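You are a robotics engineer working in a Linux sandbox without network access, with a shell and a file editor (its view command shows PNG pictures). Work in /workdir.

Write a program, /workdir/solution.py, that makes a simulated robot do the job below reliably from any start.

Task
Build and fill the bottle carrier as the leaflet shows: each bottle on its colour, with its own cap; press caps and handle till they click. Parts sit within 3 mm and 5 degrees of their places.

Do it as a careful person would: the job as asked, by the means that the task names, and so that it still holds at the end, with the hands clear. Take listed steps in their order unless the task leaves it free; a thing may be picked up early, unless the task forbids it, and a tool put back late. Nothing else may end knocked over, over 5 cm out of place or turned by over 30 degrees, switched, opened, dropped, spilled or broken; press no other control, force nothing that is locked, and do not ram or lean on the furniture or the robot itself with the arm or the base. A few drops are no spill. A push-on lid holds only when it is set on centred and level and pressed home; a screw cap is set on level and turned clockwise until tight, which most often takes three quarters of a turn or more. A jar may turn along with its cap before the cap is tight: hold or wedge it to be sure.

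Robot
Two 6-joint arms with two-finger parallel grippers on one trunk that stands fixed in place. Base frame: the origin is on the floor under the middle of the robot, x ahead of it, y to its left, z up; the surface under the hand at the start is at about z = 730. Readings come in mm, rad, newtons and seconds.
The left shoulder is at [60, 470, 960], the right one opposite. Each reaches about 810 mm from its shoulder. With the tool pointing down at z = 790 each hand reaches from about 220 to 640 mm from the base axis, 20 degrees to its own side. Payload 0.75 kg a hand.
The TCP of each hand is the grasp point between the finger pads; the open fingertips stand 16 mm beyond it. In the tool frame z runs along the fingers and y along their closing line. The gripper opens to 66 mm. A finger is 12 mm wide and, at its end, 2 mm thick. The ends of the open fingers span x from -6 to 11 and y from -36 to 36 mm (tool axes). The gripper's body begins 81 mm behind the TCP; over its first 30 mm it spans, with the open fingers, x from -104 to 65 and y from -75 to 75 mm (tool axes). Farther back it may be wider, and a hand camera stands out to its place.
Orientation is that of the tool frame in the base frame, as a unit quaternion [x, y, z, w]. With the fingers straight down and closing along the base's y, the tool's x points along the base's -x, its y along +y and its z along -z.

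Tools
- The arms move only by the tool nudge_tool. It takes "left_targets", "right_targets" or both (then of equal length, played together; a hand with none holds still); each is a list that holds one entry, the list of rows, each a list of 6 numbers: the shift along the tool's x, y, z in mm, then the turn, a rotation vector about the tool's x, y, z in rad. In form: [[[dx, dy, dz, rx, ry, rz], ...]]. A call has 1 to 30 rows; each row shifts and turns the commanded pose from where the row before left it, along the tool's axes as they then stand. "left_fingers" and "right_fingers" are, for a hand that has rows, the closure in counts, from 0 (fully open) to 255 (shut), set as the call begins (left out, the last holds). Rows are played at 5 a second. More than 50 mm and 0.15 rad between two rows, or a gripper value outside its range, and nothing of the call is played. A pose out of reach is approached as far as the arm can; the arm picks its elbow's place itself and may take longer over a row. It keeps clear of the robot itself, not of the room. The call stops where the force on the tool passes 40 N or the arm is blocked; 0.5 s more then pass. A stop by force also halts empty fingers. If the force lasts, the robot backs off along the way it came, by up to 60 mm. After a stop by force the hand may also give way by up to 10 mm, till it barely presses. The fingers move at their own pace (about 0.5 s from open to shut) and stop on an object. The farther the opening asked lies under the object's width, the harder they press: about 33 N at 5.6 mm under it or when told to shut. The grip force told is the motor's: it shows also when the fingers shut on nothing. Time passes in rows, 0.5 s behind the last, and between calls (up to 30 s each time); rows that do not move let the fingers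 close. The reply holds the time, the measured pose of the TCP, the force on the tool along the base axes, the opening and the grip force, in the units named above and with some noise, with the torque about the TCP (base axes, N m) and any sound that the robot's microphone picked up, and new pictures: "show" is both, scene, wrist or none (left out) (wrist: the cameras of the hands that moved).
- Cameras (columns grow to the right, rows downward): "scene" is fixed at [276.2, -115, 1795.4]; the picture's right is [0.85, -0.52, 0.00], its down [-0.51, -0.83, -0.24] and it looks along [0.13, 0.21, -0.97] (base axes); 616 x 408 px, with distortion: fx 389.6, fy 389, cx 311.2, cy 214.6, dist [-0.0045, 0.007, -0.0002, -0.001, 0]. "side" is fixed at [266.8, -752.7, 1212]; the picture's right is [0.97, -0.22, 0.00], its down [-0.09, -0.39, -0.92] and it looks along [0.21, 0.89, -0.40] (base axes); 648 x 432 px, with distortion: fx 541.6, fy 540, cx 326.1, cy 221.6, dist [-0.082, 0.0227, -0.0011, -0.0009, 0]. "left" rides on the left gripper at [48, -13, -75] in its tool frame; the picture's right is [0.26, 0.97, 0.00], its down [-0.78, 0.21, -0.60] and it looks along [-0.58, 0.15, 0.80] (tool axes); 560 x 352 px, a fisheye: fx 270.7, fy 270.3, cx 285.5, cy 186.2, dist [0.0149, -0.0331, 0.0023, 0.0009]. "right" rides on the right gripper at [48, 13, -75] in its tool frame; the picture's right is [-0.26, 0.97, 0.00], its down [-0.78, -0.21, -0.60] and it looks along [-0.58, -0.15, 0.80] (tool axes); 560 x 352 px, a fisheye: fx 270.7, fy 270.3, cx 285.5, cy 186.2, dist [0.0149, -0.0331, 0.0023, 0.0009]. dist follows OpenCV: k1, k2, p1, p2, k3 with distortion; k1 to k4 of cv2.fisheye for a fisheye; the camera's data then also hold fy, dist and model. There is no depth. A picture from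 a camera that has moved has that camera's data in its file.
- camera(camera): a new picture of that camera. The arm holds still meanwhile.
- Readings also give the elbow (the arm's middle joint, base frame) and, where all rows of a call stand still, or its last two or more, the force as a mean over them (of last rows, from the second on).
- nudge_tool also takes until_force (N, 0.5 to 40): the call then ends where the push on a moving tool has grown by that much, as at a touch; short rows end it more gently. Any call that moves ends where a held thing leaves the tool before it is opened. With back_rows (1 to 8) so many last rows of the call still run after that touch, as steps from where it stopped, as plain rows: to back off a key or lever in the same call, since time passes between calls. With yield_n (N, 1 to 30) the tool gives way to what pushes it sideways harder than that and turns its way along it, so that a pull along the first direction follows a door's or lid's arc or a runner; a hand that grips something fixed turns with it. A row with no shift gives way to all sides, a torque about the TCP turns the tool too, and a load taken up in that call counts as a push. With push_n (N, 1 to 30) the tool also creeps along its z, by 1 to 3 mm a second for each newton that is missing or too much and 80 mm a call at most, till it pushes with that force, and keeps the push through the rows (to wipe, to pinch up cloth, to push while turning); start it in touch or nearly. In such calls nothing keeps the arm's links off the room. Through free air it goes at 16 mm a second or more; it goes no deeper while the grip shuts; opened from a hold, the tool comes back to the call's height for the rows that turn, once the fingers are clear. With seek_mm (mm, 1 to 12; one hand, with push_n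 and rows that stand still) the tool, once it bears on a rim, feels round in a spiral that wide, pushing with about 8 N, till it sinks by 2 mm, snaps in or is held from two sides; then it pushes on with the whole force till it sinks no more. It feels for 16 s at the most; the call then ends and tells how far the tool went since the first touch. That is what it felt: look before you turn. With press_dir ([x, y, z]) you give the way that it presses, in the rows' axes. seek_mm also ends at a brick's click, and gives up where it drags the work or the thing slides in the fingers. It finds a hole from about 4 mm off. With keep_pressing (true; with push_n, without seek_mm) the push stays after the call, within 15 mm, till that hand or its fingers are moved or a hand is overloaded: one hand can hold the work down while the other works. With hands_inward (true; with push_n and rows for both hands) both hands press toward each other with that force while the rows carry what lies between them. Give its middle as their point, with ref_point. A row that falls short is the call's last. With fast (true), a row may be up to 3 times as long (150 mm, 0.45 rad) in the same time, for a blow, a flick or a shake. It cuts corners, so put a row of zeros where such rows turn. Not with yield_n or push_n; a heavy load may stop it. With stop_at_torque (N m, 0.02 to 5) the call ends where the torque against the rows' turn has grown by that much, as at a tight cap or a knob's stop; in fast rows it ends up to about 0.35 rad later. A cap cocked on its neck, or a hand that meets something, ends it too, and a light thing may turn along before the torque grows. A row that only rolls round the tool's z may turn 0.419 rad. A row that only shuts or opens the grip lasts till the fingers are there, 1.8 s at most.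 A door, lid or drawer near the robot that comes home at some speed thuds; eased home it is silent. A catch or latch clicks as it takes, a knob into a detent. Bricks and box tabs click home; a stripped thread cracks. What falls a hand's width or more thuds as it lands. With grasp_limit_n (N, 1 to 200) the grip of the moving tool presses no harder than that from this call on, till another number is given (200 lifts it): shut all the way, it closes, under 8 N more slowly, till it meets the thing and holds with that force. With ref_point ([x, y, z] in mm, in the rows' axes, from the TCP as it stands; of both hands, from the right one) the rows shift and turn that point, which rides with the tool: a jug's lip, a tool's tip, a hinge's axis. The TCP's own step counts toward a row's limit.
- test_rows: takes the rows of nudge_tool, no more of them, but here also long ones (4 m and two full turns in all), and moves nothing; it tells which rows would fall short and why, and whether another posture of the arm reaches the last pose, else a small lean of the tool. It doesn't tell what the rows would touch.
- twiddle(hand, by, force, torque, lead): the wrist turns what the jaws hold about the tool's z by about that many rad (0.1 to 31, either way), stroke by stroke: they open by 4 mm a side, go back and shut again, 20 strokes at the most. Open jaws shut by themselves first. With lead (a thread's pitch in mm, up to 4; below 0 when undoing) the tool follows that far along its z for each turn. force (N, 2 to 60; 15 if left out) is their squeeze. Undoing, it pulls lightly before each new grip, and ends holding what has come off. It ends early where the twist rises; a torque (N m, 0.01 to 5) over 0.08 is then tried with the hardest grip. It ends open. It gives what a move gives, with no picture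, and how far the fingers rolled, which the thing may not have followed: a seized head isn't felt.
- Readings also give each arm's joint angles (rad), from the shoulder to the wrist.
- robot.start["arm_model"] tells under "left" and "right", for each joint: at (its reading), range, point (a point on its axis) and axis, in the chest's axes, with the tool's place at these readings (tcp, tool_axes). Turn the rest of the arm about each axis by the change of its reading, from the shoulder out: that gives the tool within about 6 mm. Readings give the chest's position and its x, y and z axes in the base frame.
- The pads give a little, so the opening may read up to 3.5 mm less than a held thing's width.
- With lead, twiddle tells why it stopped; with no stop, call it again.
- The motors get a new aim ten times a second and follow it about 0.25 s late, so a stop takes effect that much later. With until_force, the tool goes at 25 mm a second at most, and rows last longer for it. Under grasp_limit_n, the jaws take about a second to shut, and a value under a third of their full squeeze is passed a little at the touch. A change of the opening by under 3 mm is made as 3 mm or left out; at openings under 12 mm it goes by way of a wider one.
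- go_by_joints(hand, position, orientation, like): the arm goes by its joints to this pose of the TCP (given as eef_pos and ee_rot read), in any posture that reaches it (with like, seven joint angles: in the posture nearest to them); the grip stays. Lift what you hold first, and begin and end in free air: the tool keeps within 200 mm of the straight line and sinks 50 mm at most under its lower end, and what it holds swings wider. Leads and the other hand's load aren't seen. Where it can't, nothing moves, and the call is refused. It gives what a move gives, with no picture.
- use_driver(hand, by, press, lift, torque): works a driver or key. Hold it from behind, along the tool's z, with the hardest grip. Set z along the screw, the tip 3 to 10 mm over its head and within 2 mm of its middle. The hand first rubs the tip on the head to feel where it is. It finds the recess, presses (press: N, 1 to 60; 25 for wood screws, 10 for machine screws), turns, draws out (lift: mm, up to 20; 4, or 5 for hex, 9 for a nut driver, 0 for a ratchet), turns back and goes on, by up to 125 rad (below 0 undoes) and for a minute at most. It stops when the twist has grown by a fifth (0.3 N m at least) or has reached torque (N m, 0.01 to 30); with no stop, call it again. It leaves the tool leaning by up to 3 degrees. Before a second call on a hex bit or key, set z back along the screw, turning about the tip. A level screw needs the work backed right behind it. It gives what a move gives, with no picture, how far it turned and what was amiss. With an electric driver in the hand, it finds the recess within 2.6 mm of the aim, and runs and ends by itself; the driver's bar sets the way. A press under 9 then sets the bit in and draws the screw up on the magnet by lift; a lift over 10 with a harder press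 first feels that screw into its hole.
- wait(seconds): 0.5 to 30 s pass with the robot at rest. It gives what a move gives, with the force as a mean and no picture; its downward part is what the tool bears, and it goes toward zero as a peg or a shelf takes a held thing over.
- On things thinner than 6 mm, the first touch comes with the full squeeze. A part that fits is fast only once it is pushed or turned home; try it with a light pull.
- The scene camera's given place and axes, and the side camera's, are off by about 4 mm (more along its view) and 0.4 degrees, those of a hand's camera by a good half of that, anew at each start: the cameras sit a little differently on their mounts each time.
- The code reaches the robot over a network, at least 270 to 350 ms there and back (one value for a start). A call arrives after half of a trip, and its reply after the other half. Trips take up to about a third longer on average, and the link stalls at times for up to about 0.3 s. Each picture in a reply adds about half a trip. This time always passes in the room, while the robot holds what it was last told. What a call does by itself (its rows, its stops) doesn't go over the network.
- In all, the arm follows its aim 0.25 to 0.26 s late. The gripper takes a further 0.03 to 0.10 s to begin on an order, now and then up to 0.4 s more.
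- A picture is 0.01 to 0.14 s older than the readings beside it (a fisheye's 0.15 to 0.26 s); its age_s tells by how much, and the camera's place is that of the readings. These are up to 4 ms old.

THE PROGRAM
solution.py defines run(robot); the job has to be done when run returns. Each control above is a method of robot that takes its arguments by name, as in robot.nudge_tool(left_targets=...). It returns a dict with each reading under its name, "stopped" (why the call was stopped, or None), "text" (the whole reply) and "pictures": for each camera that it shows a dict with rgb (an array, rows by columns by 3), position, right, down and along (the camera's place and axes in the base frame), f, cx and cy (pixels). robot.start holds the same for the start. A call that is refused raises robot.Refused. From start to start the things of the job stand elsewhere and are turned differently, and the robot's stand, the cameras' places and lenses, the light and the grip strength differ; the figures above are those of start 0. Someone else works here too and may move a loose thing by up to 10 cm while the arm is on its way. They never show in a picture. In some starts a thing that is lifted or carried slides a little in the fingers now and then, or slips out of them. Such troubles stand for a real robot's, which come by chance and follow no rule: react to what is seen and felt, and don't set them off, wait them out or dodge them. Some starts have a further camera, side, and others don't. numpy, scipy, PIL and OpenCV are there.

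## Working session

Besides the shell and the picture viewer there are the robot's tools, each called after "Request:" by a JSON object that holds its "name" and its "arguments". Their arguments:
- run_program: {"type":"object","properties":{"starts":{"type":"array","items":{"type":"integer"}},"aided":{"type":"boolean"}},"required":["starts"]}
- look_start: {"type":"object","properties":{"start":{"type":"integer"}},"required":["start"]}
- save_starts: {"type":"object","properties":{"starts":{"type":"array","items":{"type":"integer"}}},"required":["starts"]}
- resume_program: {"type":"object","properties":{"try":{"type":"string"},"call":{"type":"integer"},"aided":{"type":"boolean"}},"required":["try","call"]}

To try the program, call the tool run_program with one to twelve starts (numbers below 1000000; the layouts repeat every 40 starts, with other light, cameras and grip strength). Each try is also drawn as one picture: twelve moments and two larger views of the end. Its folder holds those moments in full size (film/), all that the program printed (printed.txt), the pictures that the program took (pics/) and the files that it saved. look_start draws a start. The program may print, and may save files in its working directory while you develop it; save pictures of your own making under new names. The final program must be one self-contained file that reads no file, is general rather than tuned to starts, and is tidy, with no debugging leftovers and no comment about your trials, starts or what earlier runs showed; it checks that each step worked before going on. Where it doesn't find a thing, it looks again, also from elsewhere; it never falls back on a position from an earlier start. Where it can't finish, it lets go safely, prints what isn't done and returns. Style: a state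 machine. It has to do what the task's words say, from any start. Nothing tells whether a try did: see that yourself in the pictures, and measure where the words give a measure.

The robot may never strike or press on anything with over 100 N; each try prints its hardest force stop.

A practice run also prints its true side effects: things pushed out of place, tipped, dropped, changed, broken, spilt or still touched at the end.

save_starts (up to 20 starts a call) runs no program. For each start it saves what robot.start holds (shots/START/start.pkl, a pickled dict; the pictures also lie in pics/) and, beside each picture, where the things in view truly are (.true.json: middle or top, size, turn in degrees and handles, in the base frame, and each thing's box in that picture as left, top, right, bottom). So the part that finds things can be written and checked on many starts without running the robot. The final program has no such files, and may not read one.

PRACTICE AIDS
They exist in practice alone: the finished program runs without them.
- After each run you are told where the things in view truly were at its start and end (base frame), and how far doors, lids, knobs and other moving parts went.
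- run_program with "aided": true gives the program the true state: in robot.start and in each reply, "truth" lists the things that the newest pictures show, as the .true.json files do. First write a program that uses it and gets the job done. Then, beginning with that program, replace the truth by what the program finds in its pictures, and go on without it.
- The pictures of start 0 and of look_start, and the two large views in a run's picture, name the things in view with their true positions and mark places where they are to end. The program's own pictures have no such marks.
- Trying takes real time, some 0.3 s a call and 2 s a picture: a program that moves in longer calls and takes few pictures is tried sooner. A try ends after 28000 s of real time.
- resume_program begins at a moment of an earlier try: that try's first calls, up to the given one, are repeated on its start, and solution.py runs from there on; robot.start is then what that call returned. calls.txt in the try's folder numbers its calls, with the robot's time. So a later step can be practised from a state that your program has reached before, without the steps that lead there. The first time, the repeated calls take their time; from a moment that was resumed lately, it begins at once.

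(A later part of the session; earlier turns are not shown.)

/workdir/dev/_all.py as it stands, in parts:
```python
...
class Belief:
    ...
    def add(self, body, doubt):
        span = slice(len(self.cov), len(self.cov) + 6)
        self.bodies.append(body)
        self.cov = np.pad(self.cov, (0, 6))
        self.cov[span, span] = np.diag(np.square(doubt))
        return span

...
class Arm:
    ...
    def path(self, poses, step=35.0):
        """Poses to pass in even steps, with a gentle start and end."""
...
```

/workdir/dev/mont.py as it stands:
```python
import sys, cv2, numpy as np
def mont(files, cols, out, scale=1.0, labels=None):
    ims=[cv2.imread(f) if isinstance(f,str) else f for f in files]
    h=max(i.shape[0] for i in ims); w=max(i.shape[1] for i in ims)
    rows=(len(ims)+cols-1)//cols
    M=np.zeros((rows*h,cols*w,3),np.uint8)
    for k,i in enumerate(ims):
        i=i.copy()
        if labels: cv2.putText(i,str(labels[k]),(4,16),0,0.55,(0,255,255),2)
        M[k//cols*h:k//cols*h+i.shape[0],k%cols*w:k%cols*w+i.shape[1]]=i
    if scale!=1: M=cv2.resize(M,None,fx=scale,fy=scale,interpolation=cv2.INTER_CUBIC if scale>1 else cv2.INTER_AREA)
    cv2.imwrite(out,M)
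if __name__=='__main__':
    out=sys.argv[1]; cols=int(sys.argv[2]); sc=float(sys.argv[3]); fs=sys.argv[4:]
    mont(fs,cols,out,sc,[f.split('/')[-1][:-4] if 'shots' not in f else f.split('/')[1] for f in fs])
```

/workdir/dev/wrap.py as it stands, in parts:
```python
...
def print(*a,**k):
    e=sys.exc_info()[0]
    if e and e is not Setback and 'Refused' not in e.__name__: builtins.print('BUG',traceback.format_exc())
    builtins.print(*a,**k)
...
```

```bash
cd /workdir; sed -n 634,738p runs/043_start83/out.txt | cut -c1-150; ls runs/043_start83/ov | sed -n '/^028/,/^032/p' | tr '\n' ' '
```

```text
== 285 grasp orange bottle t=581 real=610 cpu=46
   287 l t589 to [558. 154. 894.] err [ 2.   2.8 -0.5] 0.3d F [-7.  4. -1.] 
      obs yellow bottle 0288l q=0.92 [-0.1 -0.  -0.   0.  -0.   0. ]
      obs orange bottle 0288l q=0.00 [-1.   1.1 -0.  -0.   0.   0. ]
      obs orange bottle 0288l q=0.00 [-2.1  8.7  0.   0.  -0.   0. ]
      obs orange bottle 0288l q=0.00 [-0.5 62.   0.  -0.  -0.  -0. ]
grasp: the orange bottle is not as it was seen
== 288 recover orange bottle t=589 real=615 cpu=47
== 288 locate orange bottle t=589 real=615 cpu=47
   289 r t594 to [ 300. -330. 1000.] err [-0.  -0.2  0.5] 0.5d F [ 1. -0. -2.] 
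   290 l t597 to [495. 212. 969.] err [ 0.3 -1.9  1.3] 0.5d F [ 6. -3.  0.] 
   291 l fingers 0 w 66.1 F 0.1
   293 r t607 to [ 458.   -7. 1012.] err [-2.2  0.2 -1. ] 0.6d F [-6. -7. -3.] 
      obs yellow bottle 0294l q=0.96 [-0. -0. -0.  0. -0. -0.]
      obs red bottle 0294l q=0.90 [ 0. -0. -0.  0. -0. -0.]
      obs red cap 0294l q=0.83 [ 0.  0. -0.  0.  0. -0.]
      obs blue cap 0294l q=0.92 [ 0. -0. -0.  0.  0.  0.]
      obs handle 0295r q=0.95 [-0. -0.  0.  0. -0. -0.]
      obs yellow bottle 0295r q=0.87 [0. 0. 0. 0. 0. 0.]
      obs orange cap 0295r q=1.00 [ 0. -0. -0.  0. -0.  0.]
      obs purple cap 0295r q=0.50 REJ 
      obs red bottle 0294l q=0.91 [-0. -0. -0.  0. -0.  0.]
      obs orange bottle 0294l q=0.01 [ 0.1  0.2  0.   0.  -0.  -0. ]
      obs orange bottle 0294l q=0.01 [ 1.7  1.4  0.  -0.   0.   0. ]
      obs orange bottle 0294l q=0.90 [-6.4 -6.4 -0.1  0.   0.  -0. ]
      obs orange bottle 0294l q=0.95 [11.1 17.  -0.1  0.   0.  -0. ]
      obs orange bottle 0294l q=0.96 [-24.2 -18.5   0.1   0.    0.    0. ]
      obs yellow bottle 0294l q=0.97 [ 0. -0. -0.  0. -0.  0.]
      obs blue bottle 0294l q=0.88 [-0.1  0.  -0.1  0.   0.   0. ]
      obs red cap 0294l q=0.83 [-0.  0. -0.  0.  0.  0.]
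      obs yellow cap 0294l q=0.98 [-0.  -0.3 -0.1 -0.  -0.  -0. ]
      obs blue cap 0294l q=0.92 [ 0.  0. -0.  0.  0.  0.]
      obs handle 0295r q=0.96 [-0. -0.  0.  0. -0. -0.]
      obs red bottle 0295r q=0.53 [-0.2  0.1 -0.  -0.  -0.   0. ]
      obs red bottle 0295r q=0.89 [-3.5 -2.4 -0.  -0.   0.   0. ]
      obs orange bottle 0295r q=0.79 [-0.7  0.2  0.1  0.   0.  -0. ]
      obs orange bottle 0295r q=0.83 [-1.9  2.1  0.1 -0.   0.  -0. ]
      obs yellow bottle 0295r q=0.86 [0.1 0.1 0.  0.  0.  0. ]
      obs orange cap 0295r q=1.00 [ 0.1 -0.1 -0.   0.  -0.   0. ]
      obs purple cap 0295r q=0.50 [ 0.5 -0.1 -0.1 -0.  -0.   0. ]
      obs purple cap 0295r q=0.50 [ 1.3 -0.9 -0.  -0.  -0.   0. ]
      obs purple cap 0295r q=0.50 REJ 
      obs orange bottle 0294l+0295r q=0.88 [-0.5 -0.2  0.1  0.   0.  -0. ]
== 295 choose orange bottle t=607 real=629 cpu=49
== 295 grasp orange bottle t=607 real=629 cpu=49
   297 l fingers 15 w 62.1 F 0.0
   298 l t617 to [654. 462. 888.] err [ 0.5  0.8 -2.2] 0.3d F [-6.  0.  1.] 
      obs orange bottle 0299l q=0.56 [-2.  -6.3  0.2  0.   0.  -0. ]
      obs orange bottle 0299l q=0.43 [-2.1 -6.7  0.2  0.   0.  -0. ]
      obs orange bottle 0299l q=0.42 [-2.3 -6.9  0.2  0.   0.  -0. ]
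   300 l t620 to [661. 455. 836.] err [0.3 1.7 2.2] 0.5d F [-0. -1.  2.] 
      obs orange bottle 0301l q=0.48 [ 0.1  0.7  0.1  0.   0.  -0. ]
      obs orange bottle 0301l q=0.29 [0.1 0.4 0.2 0.  0.  0. ]
      obs orange bottle 0301l q=0.59 [ 1.6  1.7  0.1  0.   0.  -0. ]
grasp: the orange bottle is not as it was seen
== 301 recover orange bottle t=620 real=638 cpu=50
   302 l fingers 0 w 66.1 F 0.1
   303 l t624 to [660. 457. 905.] err [-1.9 -0.  -2.7] 0.2d F [ 0. -0. -3.] 
== 303 locate orange bottle t=624 real=641 cpu=50
   305 r t633 to [ 300. -330. 1000.] err [ 1.1 -0.3 -0.8] 0.2d F [4. 2. 0.] 
   306 l t636 to [568. 472. 969.] err [ 1.5 -0.7  0.8] 0.5d F [ 6. -0. -2.] 
      obs blue bottle 0307l q=0.86 [-0.2 -0.4  0.2  0.  -0.  -0. ]
      obs red bottle 0307l q=0.85 [ 2.2  2.8 -0.1 -0.  -0.  -0. ]
      obs yellow bottle 0307l q=0.90 [-0.2  0.  -0.  -0.  -0.  -0. ]
      obs red bottle 0307l q=0.82 [ 0.3  0.  -0.  -0.  -0.   0. ]
      obs orange bottle 0307l q=0.83 [-0.2 -0.4  0.1  0.   0.  -0. ]
      obs yellow bottle 0307l q=0.90 [-0.1  0.  -0.  -0.  -0.   0. ]
      obs blue bottle 0307l q=0.86 [-0.1 -0.1  0.   0.  -0.  -0. ]
      obs orange bottle 0307l q=0.83 [-0.2 -0.2  0.1  0.   0.   0. ]
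== 307 choose orange bottle t=636 real=649 cpu=50
== 307 grasp orange bottle t=636 real=650 cpu=51
   309 l fingers 15 w 62.1 F 0.1
   310 l t643 to [652. 455. 889.] err [-1.   0.9 -0.8] 0.5d F [-6.  0.  0.] 
      obs orange bottle 0311l q=0.39 [-0.5  0.2  0.1  0.   0.  -0. ]
      obs orange bottle 0311l q=0.43 [-0.5  0.2  0.1  0.   0.  -0. ]
      obs orange bottle 0311l q=0.41 [-0.5  0.2  0.1  0.   0.  -0. ]
grasp: the orange bottle is not as it was seen
== 311 recover orange bottle t=643 real=655 cpu=51
== 311 locate orange bottle t=643 real=655 cpu=51
   312 l t646 to [568. 472. 969.] err [1.8 0.2 1.3] 0.4d F [ 8. -0.  0.] 
   313 l fingers 0 w 66.1 F 0.1
      obs blue bottle 0314l q=0.90 [ 0.  -0.1  0.  -0.  -0.  -0. ]
      obs red bottle 0314l q=0.86 [ 0.1  0.  -0.  -0.  -0.   0. ]
      obs yellow bottle 0314l q=0.87 [-0. -0. -0. -0. -0. -0.]
      obs red bottle 0314l q=0.86 [ 0.1 -0.  -0.  -0.  -0.   0. ]
      obs orange bottle 0314l q=0.84 [-0.   0.   0.1  0.   0.   0. ]
      obs yellow bottle 0314l q=0.86 [-0. -0. -0. -0.  0. -0.]
      obs blue bottle 0314l q=0.90 [-0.  -0.1  0.   0.  -0.  -0. ]
      obs orange bottle 0314l q=0.80 [-0.1  0.   0.1  0.   0.  -0. ]
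== 314 choose orange bottle t=648 real=659 cpu=51
== 314 grasp orange bottle t=648 real=659 cpu=52
   316 l fingers 15 w 62.1 F 0.0
   317 l t654 to [652. 455. 889.] err [-0.9  0.  -1.5] 0.3d F [-7. -0.  0.] 
      obs orange bottle 0318l q=0.51 [-0.1  0.4  0.1  0.   0.  -0. ]
      obs orange bottle 0318l q=0.56 [-0.1  0.5  0.1  0.   0.  -0. ]
      obs orange bottle 0318l q=0.48 [-0.1  0.4  0.1  0.   0.  -0. ]
   319 l t657 to [660. 456. 837.] err [-1.2 -0.   0.1] 0.0d F [-2. -0.  1.] 
      obs orange bottle 0320l q=0.56 [ 0.6  0.9  0.1  0.   0.  -0. ]
      obs orange bottle 0320l q=0.29 [-0.2  0.   0.1  0.   0.  -0. ]
      obs orange bottle 0320l q=0.47 [ 1.7  1.2  0.1  0.   0.  -0. ]
   321 l t659 to [664. 457. 815.] err [-1.  -0.8 -1.6] 0.1d F [-6.  0.  1.] 
   322 l t660 to [664. 457. 815.] err [ 2.2 -0.6 -1.8] 0.3d F [-8.  0.  1.] 
   323 l t662 to [664. 457. 815.] err [ 1.   0.8 -1.9] 0.1d F [ 1. -1. -0.] 
   324 l fingers 254 w 48.4 F 32.6
   325 l t666 to [664. 458. 923.] err [-1.4  0.6 -3.1] 0.7d F [ 0.  0. -2.] 
0284l.jpg 0285r.jpg 0288l.jpg 0294l.jpg 0295r.jpg 0299l.jpg 0301l.jpg 0307l.jpg 0311l.jpg 0314l.jpg 0318l.jpg 0320l.jpg 
```

```bash
cd /workdir; cat > dev/rstat.py <<'E'
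import glob,re,os
for d in sorted(glob.glob('runs/03[1-9]*')+glob.glob('runs/04*')):
    f=d+'/out.txt'
    if not os.path.exists(f): continue
    capped=set(); out=[]; placed=set()
    for l in open(f):
        m=re.match(r'CHECK (\w+) cap \w+ True \[.*?\] (\[.*?\])',l)
        if m: capped.add(m[1]); last=globals().setdefault('L',{}); last[m[1]]=m[2]
        m=re.match(r'== \d+ (\w+) (\w+) bottle',l)
        if m and m[2] in capped and m[1] in('grasp','recover','centre','carry','locate'): out.append(m[1]+' '+(m[2]+L[m[2]] if m[1]=='grasp' else ''))
        m=re.match(r'CHECK (\w+) bottle (\w+) \w+ (\[.*?\])',l)
        if m and m[1] in capped: out.append(m[2]+str(m[3].strip('[]').split()[:2]))
    if out: print(d[5:],' '.join(out)[:400])
E
python dev/rstat.py
```

```text
031_start40 grasp yellow[ 2.8  0.4 -0. ] centre  True['-0.2', '0.3']
031_start43 grasp green[ 2.1  0.9 -0. ] centre  True['0.4', '-0.1']
031_start44 grasp yellow[ 2.9  1.2 -0. ] centre  True['-0.4', '0.1'] grasp purple[-2.4 -0.7  0. ] centre  True['-1.3', '0.7']
032_start13 grasp green[2.4 0.7 0. ] centre  True['0.5', '0.8'] grasp blue[3.2 0.4 0. ] centre  True['1.1', '0.5']
032_start16 grasp green[-1.6 -1.7  0. ] centre  True['-0.3', '0.4']
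032_start17 grasp green[-1.5 -1.7  0. ] centre  True['0.2', '1.4']
032_start20 grasp red[-0.9 -2.4  0. ] centre  True['1.5', '0.3']
036_start1 grasp red[2.4 0.7 0. ] centre  False['-2.6', '-1.'] grasp red[2.4 0.7 0. ] centre  True['-0.3', '0.3'] grasp purple[ 0.4  2.7 -0. ] centre  True['0.4', '1.'] grasp purple[ 0.4  2.7 -0. ] centre  True['0.6', '0.5']
036_start28 grasp purple[1.1 3.8 0. ] centre  True['0.3', '0.9']
036_start31 grasp green[-0.9  0.7 -0. ] recover  locate  grasp green[-0.9  0.7 -0. ] centre  True['1.2', '-0.4'] grasp blue[ 0.5  0.4 -0. ] centre  True['-0.5', '-0.3']
040_start10 grasp purple[-1.  -1.5 -0. ] centre  True['-1.', '-0.4']
040_start14 grasp red[ 3.8 -1.  -0. ] centre  True['-0.9', '-0.2'] grasp yellow[1.8 1.4 0. ] centre  True['-0.8', '0.1']
040_start2 grasp red[-2.8 -1.4 -0. ] centre  True['0.1', '-0.4']
040_start3 grasp green[ 2.   2.3 -0. ] centre  True['0.2', '0.1']
040_start5 grasp yellow[ 2.8 -0.2  0. ] centre  True['-0.6', '0.6']
040_start62 grasp green[-3.1 -2.8  0. ] centre  True['1.2', '2.2']
043_start78 grasp green[ 1.3 -1.1  0. ] centre  True['1.6', '0.4']
```

```bash
cd /workdir; O=runs/043_start83/ov; python dev/mont.py /tmp/m.png 2 1.1 $O/0288l.jpg $O/0299l.jpg $O/0301l.jpg $O/0311l.jpg $O/0318l.jpg $O/0320l.jpg
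```

```text
(no output)
```

View /tmp/m.png

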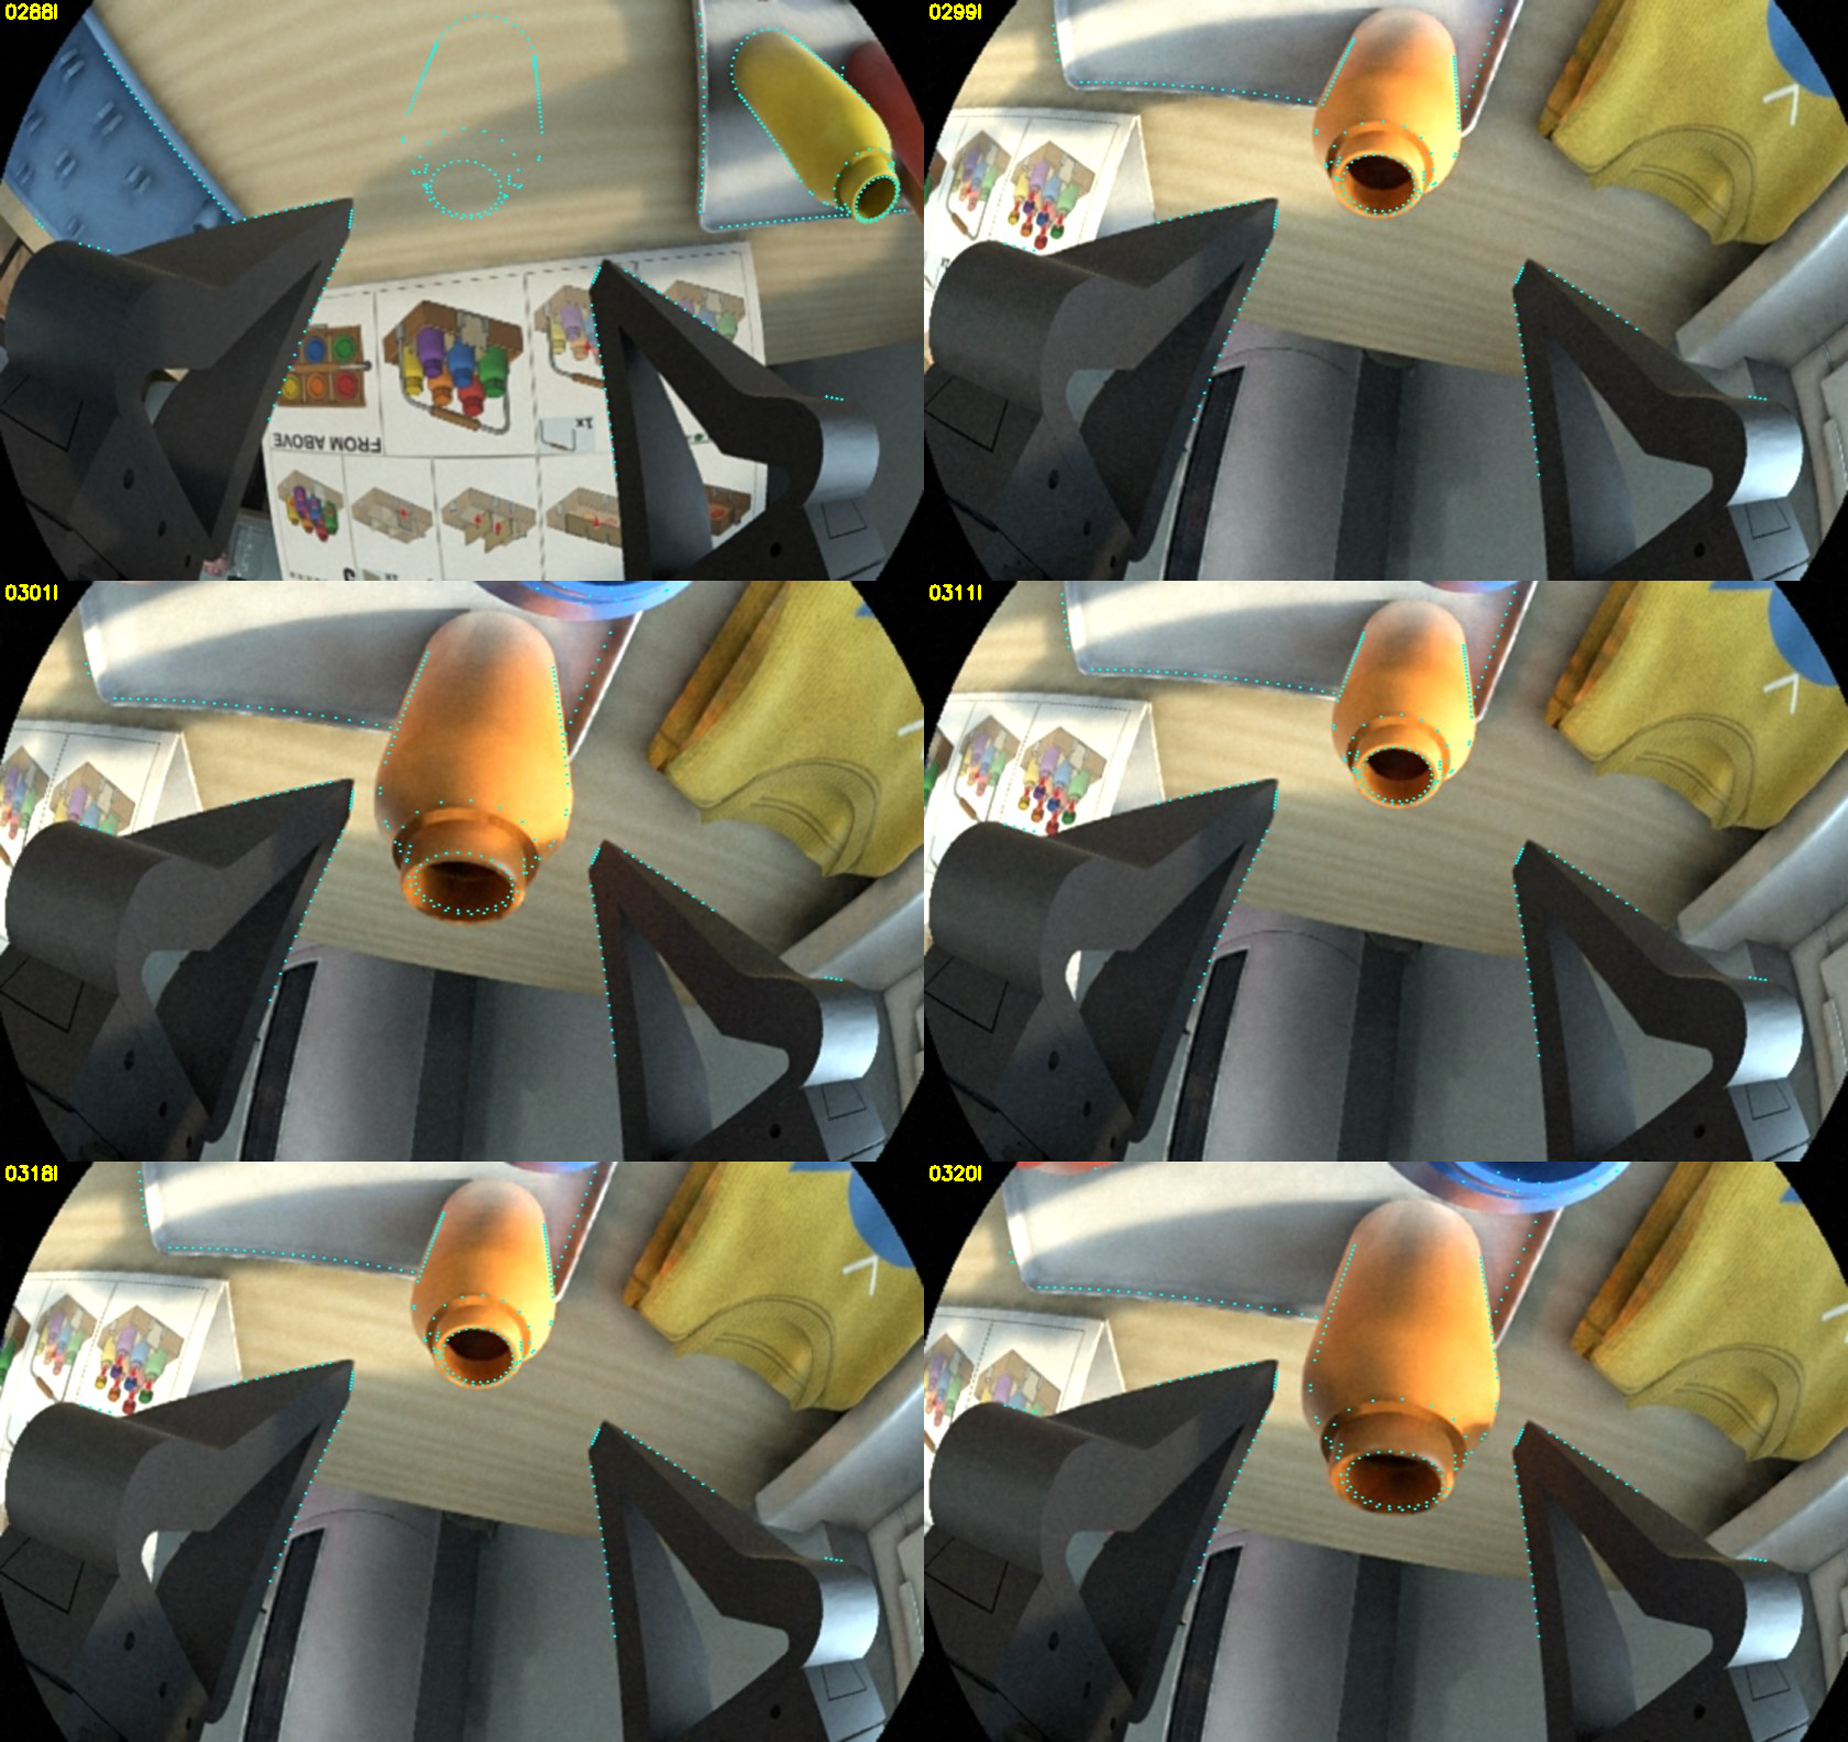

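```bash
cd /workdir; grep -n "obs orange bottle\|^== \|obs white" runs/043_start83/out.txt | sed -n 1,48p | cut -c1-130; grep "END white\|END carrier" runs/043_start83/out.txt; cat src/f_search.py | sed -n 1,75p
```

```text
1:== 0 wake  t=0 real=0 cpu=1
11:== 11 orient  t=19 real=13 cpu=1
29:== 24 survey  t=61 real=43 cpu=3
47:      obs orange bottle 0028r q=0.34 REJ 
48:      obs orange bottle 0028r q=0.56 REJ 
49:      obs orange bottle 0028r q=0.87 [20.4  5.9 -0.   0.  -0.  -0. ]
53:      obs orange bottle 0031l q=0.52 [-6.  -9.2 -0.   0.   0.  -0. ]
54:      obs orange bottle 0031l q=0.53 [-6.4 -9.2  0.   0.   0.   0. ]
70:      obs white tray 0031l q=0.79 [ 1.  26.4  0.   0.  -0.   1.2]
88:      obs white tray 0033l q=0.85 [ 0.2  0.5  0.   0.  -0.   0.4]
90:      obs orange bottle 0033l q=0.49 [-0.5  0.  -0.1 -0.   0.   0. ]
91:      obs orange bottle 0033l q=0.61 [-3.1  2.  -0.  -0.   0.   0. ]
92:      obs orange bottle 0033l q=0.68 REJ 
93:      obs orange bottle 0033l q=0.44 REJ 
94:      obs orange bottle 0033l q=0.41 REJ 
107:      obs white tray 0035l q=0.81 [-0.5  0.3  0.   0.   0.   0.1]
119:== 35 draw  t=93 real=90 cpu=11
122:      obs orange bottle 0038l q=0.25 REJ 
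141:== 48 draw  t=123 real=119 cpu=13
159:== 63 draw  t=158 real=151 cpu=15
160:== 63 calibrate  t=158 real=152 cpu=16
180:== 76 choose  t=197 real=181 cpu=18
181:== 76 grasp long divider t=197 real=181 cpu=18
198:== 86 carry long divider t=217 real=199 cpu=19
203:      obs orange bottle 0092l q=0.00 REJ 
205:      obs orange bottle 0093r q=0.00 REJ 
222:== 97 recover long divider t=249 real=238 cpu=22
224:== 98 carry long divider t=252 real=240 cpu=22
229:      obs orange bottle 0103l q=0.00 REJ 
231:      obs orange bottle 0104r q=0.00 REJ 
239:      obs orange bottle 0106l q=0.00 REJ 
241:      obs orange bottle 0107r q=0.00 REJ 
247:== 107 insert long divider t=276 real=272 cpu=24
258:== 117 release long divider t=289 real=287 cpu=24
262:      obs orange bottle 0120l q=0.00 REJ 
264:      obs orange bottle 0121r q=0.00 REJ 
279:== 121 check long divider t=293 real=294 cpu=26
281:== 121 choose long divider t=293 real=294 cpu=26
282:== 121 grasp short divider t=293 real=294 cpu=26
286:      obs orange bottle 0125r q=0.02 REJ 
292:      obs orange bottle 0127r q=0.04 REJ 
300:== 131 carry short divider t=313 real=311 cpu=27
305:      obs orange bottle 0136l q=0.03 REJ 
316:      obs orange bottle 0139l q=0.05 REJ 
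325:== 140 insert short divider t=336 real=342 cpu=29
338:== 152 release short divider t=352 real=361 cpu=29
342:      obs orange bottle 0155l q=0.04 REJ 
360:== 156 check short divider t=355 real=369 cpu=30
END carrier [308.5  33.4 730.3 -88.    0.2]
END white tray [570.1 371.3 730.    1.8   0. ]


# ---------------------------------------------------------------------------------------------------- searching

FARTHEST = 670.0  # beyond this x the arms cannot pick anything up


def placed(points, poses):
    return points @ poses[:, :3, :3].swapaxes(1, 2) + poses[:, None, :3, 3]


def grid(x, y, step, heights, yaws=(0,)):
    """Upright poses all over a patch of the table."""
    cells = np.array(list(product(np.arange(*x, step), np.arange(*y, step), heights)))
    poses = np.repeat([turn("z", yaw) for yaw in yaws], len(cells), 0)
    poses[:, :3, 3] = np.tile(cells, (len(yaws), 1))
    return poses


def peaks(body, poses, merits, count, apart, least):
    """The best poses of the body that are so far apart."""
    corners = body.shape.skin[:: len(body.shape.skin) // 4]
    marks = placed(np.r_[corners * [0, 0, 1] if isinstance(body, Round) else corners, [(0, 0, 30)]], poses)
    merits, best = merits.copy(), []
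    while len(best) < count and merits.max(initial=0) > least:
        best.append(merits.argmax())
        merits[norm(marks - marks[best[-1]], axis=2).max(1) < apart] = 0
    return poses[best]


class Clues:
    """What one picture says for and against each of very many poses of a body."""

    def __init__(self, view, body):
        self.view, self.body, self.shape, self.belief = view, body, body.shape, body.belief
        self.eye = view.camera.pose()[:3, 3]
        self.colours = {name: cv2.GaussianBlur(view.colour(name), (0, 0), 2) for name, _, _ in body.shape.patches}
        self.unexplained = np.ones(view.grain.shape[:2], np.float32)
        for other in self.belief.solids():
            sighting = Sighting(view, other)
            for pixel, (x, y) in zip(sighting.pixels(sighting.points), 3 * sighting.normals):
                cv2.line(self.unexplained, *np.round([pixel + (y, -x), pixel - (y, -x)]).astype(int), 0, 4)
        self.edges = {blur: smear(view.grain * self.unexplained[..., None], blur) for blur in (3.5, 2.0)}

    def in_sight(self, points):
        """Which points the picture shows, and not in front of a larger thing of the body's colour."""
        shown = self.belief.visible(self.view, points, self.body, solid=False)
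        for other in self.belief.solids():
            if self.shape.colour and other.shape.colour == self.shape.colour:
                if other.shape.bounds()[1] > self.shape.bounds()[1]:
                    back = inv(other.pose())
                    shown &= ~other.shape.hides(apply(back, self.eye), apply(back, 2 * points - self.eye), 10)
        return shown

    def plain(self, poses):
        """At which poses most of the body shows. A flat one must not be seen edge-on, as any line would suit it."""
        middle = self.shape.bounds()[0]
        core = placed(0.7 * self.shape.skin[:: len(self.shape.skin) // 24] + 0.3 * middle, poses)
        facing = abs((unit(placed(middle[None], poses)[:, 0] - self.eye) * poses[:, :3, 1]).sum(1))
        shown = self.in_sight(core.reshape(-1, 3)).reshape(len(poses), -1).mean(1) > 0.5
        return shown & (isinstance(self.body, Round) | (facing > 0.2))

    def tint(self, poses):
        """How well the colours suit each pose."""
        return sum(weight * sample(self.colours[name], self.view.pixels(placed(points, poses))).mean(1)
                   for name, points, weight in self.shape.patches)

    def contour(self, poses, blur, count):
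        """How well so many points of the outline suit the edges that no other body explains."""
        relative = (inv(self.view.camera.pose()) @ poses).astype(np.float32)
        points, directions = self.shape.sketch(inv(relative)[:, :3, 3], count)
        pixels = self.view.project(placed(points, relative))
        x, y = np.moveaxis(unit(self.view.project(placed(points + directions, relative)) - pixels), -1, 0)
        agreement = (sample(self.edges[blur], pixels) * np.dstack([y * y - x * x, -2 * x * y])).sum(2)
        return np.clip(agreement, -0.1, 0.35).mean(1)
```

```bash
cd /workdir; O=runs/043_start83/ov; python dev/mont.py /tmp/m.png 2 1.1 $O/0028r.jpg $O/0031l.jpg $O/0033l.jpg $O/0035l.jpg; sed -n 29,118p runs/043_start83/out.txt | grep -v REJ | cut -c1-100 | head -70
```

```text
== 24 survey  t=61 real=43 cpu=3
   25 r t66 to [ 451. -270. 1081.] err [-0.1 -0.1  0.1] 0.4d F [6. 2. 2.] 
      obs blue tray 0026r q=0.92 [-0.  -3.3  0.   0.  -0.   3.5]
      obs blue tray 0026r q=0.93 [ 0.  -3.3  0.   0.  -0.  -6.5]
      obs long divider 0026r q=0.98 [ 0.5 -0.8  0.   0.2  0.3 -0.1]
      obs short divider 0026r q=0.84 [-0.5 -0.3 -0.   0.3 -0.2 -0.1]
      obs short divider 0026r q=0.92 [-0.5 -0.2  0.   0.   0.2 -0.2]
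      obs name plate 0026r q=0.98 [ 0.3 -0.6 -0.   0.4 -0.2  0.1]
      obs handle 0026r q=0.96 [ 0.5  0.3  0.  -1.4  0.  -0.1]
   27 r t72 to [ 409. -231.  998.] err [ 0.1 -0.4 -0.9] 0.3d F [5. 4. 1.] 
      obs carrier 0028r q=0.89 [-0.5  0.3 -0.  -0.   0.   0.1]
      obs long divider 0028r q=0.98 [-0.4  0.1  0.   0.1  0.   0. ]
      obs short divider 0028r q=0.98 [ 0.2  0.5  0.  -0.   0.3 -0.2]
      obs short divider 0028r q=0.93 [ 0.3  0.3  0.1  0.  -0.1 -0. ]
      obs name plate 0028r q=0.97 [-0.7 -0.1 -0.   0.   0.1 -0.2]
      obs handle 0028r q=0.91 [0.2 0.  0.  0.  0.  0. ]
      obs orange bottle 0028r q=0.87 [20.4  5.9 -0.   0.  -0.  -0. ]
   29 r t77 to [ 300. -330. 1000.] err [-0.6 -0.4  0.3] 0.4d F [3. 2. 0.] 
   30 l t82 to [ 457.  345. 1049.] err [-0.   0.3  1.9] 0.2d F [-6.  1. -2.] 
      obs carrier 0031l q=0.88 [ 0.2 -0.1 -0.   0.  -0.   0. ]
      obs orange bottle 0031l q=0.52 [-6.  -9.2 -0.   0.   0.  -0. ]
      obs orange bottle 0031l q=0.53 [-6.4 -9.2  0.   0.   0.   0. ]
      obs red bottle 0031l q=0.89 [ 1.1 -2.8 -0.   0.  -0.  -0. ]
      obs yellow bottle 0031l q=0.88 [-1.9 -0.9  0.  -0.  -0.  -0. ]
      obs green bottle 0031l q=0.88 [-4.   2.1  0.   0.   0.   0. ]
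      obs green bottle 0031l q=0.88 [25.3 -9.6  0.   0.   0.   0. ]
      obs blue bottle 0031l q=0.90 [-2.1 -4.  -0.   0.  -0.   0. ]
      obs blue bottle 0031l q=0.75 [14.   9.2 -0.  -0.  -0.   0. ]
      obs purple bottle 0031l q=0.93 [-0.3  0.3 -0.  -0.   0.   0. ]
      obs purple bottle 0031l q=0.95 [29.   6.2  0.  -0.   0.   0. ]
      obs white tray 0031l q=0.79 [ 1.  26.4  0.   0.  -0.   1.2]
      obs red cap 0031l q=1.00 [ 0.8  1.8 -0.1 -0.  -0.  -0. ]
      obs red cap 0031l q=0.83 [-2.   2.4 -0.   0.  -0.  -0. ]
      obs orange cap 0031l q=0.95 [-0.1  0.1 -0.  -0.  -0.  -0. ]
      obs orange cap 0031l q=0.76 [ -2.7 -18.6  -0.    0.    0.    0. ]
      obs yellow cap 0031l q=0.94 [-0.2 -1.1 -0.  -0.  -0.  -0. ]
      obs yellow cap 0031l q=0.96 [-3.2  1.9 -0.  -0.  -0.   0. ]
      obs green cap 0031l q=1.00 [-1.1 -3.1  0.  -0.  -0.   0. ]
      obs green cap 0031l q=1.00 [-2.2  1.5 -0.  -0.  -0.  -0. ]
      obs blue cap 0031l q=1.00 [-1.3 -0.3 -0.1  0.  -0.   0. ]
      obs blue cap 0031l q=1.00 [-1.1  3.1 -0.  -0.  -0.   0. ]
      obs purple cap 0031l q=0.91 [-3.9  4.8 -0.  -0.  -0.   0. ]
   32 l t88 to [ 411.  318. 1049.] err [-0.2  0.  -0.7] 0.3d F [ 5. -3.  2.] 
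      obs short divider 0033l q=0.77 [ 0.2 -0.2  0.1 -0.1 -0.1 -0.1]
      obs short divider 0033l q=0.81 [ 1.5 -0.6  0.1 -0.  -0.1 -0.5]
      obs white tray 0033l q=0.85 [ 0.2  0.5  0.   0.  -0.   0.4]
      obs red bottle 0033l q=0.83 [ 0.1  0.2  0.   0.  -0.  -0. ]
      obs orange bottle 0033l q=0.49 [-0.5  0.  -0.1 -0.   0.   0. ]
      obs orange bottle 0033l q=0.61 [-3.1  2.  -0.  -0.   0.   0. ]
      obs yellow bottle 0033l q=0.87 [-0.   0.1  0.  -0.  -0.  -0. ]
      obs green bottle 0033l q=0.93 [ 0.1 -0.2 -0.   0.   0.   0. ]
      obs blue bottle 0033l q=0.96 [ 0.4  0.1  0.   0.  -0.   0. ]
      obs purple bottle 0033l q=0.87 [ 0.3 -0.1 -0.  -0.   0.   0. ]
      obs red cap 0033l q=1.00 [ 0.2 -0.  -0.1 -0.  -0.  -0. ]
      obs orange cap 0033l q=0.90 [ 0.1  0.1 -0.1  0.  -0.  -0. ]
      obs yellow cap 0033l q=0.94 [ 0.3 -0.1 -0.1 -0.  -0.   0. ]
      obs green cap 0033l q=1.00 [ 0.3  0.1  0.  -0.  -0.  -0. ]
      obs blue cap 0033l q=1.00 [ 0. -0. -0.  0. -0.  0.]
   34 l t93 to [ 393.  345. 1060.] err [-0.4  0.1  0.3] 0.2d F [-4.  1. -3.] 
      obs short divider 0035l q=0.82 [ 0.1 -0.1  0.  -0.1 -0.  -0.2]
      obs short divider 0035l q=0.88 [ 0.1  0.  -0.  -0.  -0.1 -0.1]
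      obs white tray 0035l q=0.81 [-0.5  0.3  0.   0.   0.   0.1]
      obs red bottle 0035l q=0.93 [ 0.2  0.1 -0.   0.  -0.   0. ]
      obs yellow bottle 0035l q=0.92 [-0.2  0.   0.  -0.  -0.   0. ]
      obs green bottle 0035l q=0.89 [ 0.  -0.1  0.   0.   0.   0. ]
      obs blue bottle 0035l q=0.92 [-0.  -0.1 -0.   0.   0.   0. ]
      obs purple bottle 0035l q=0.93 [ 0.1  0.  -0.   0.   0.  -0. ]
      obs red cap 0035l q=0.92 [-0.  -0.1 -0.1  0.  -0.   0. ]
      obs orange cap 0035l q=0.97 [ 0.  -0.1 -0.  -0.  -0.  -0. ]
      obs yellow cap 0035l q=0.84 [ 0.1  0.1 -0.   0.  -0.   0. ]
```

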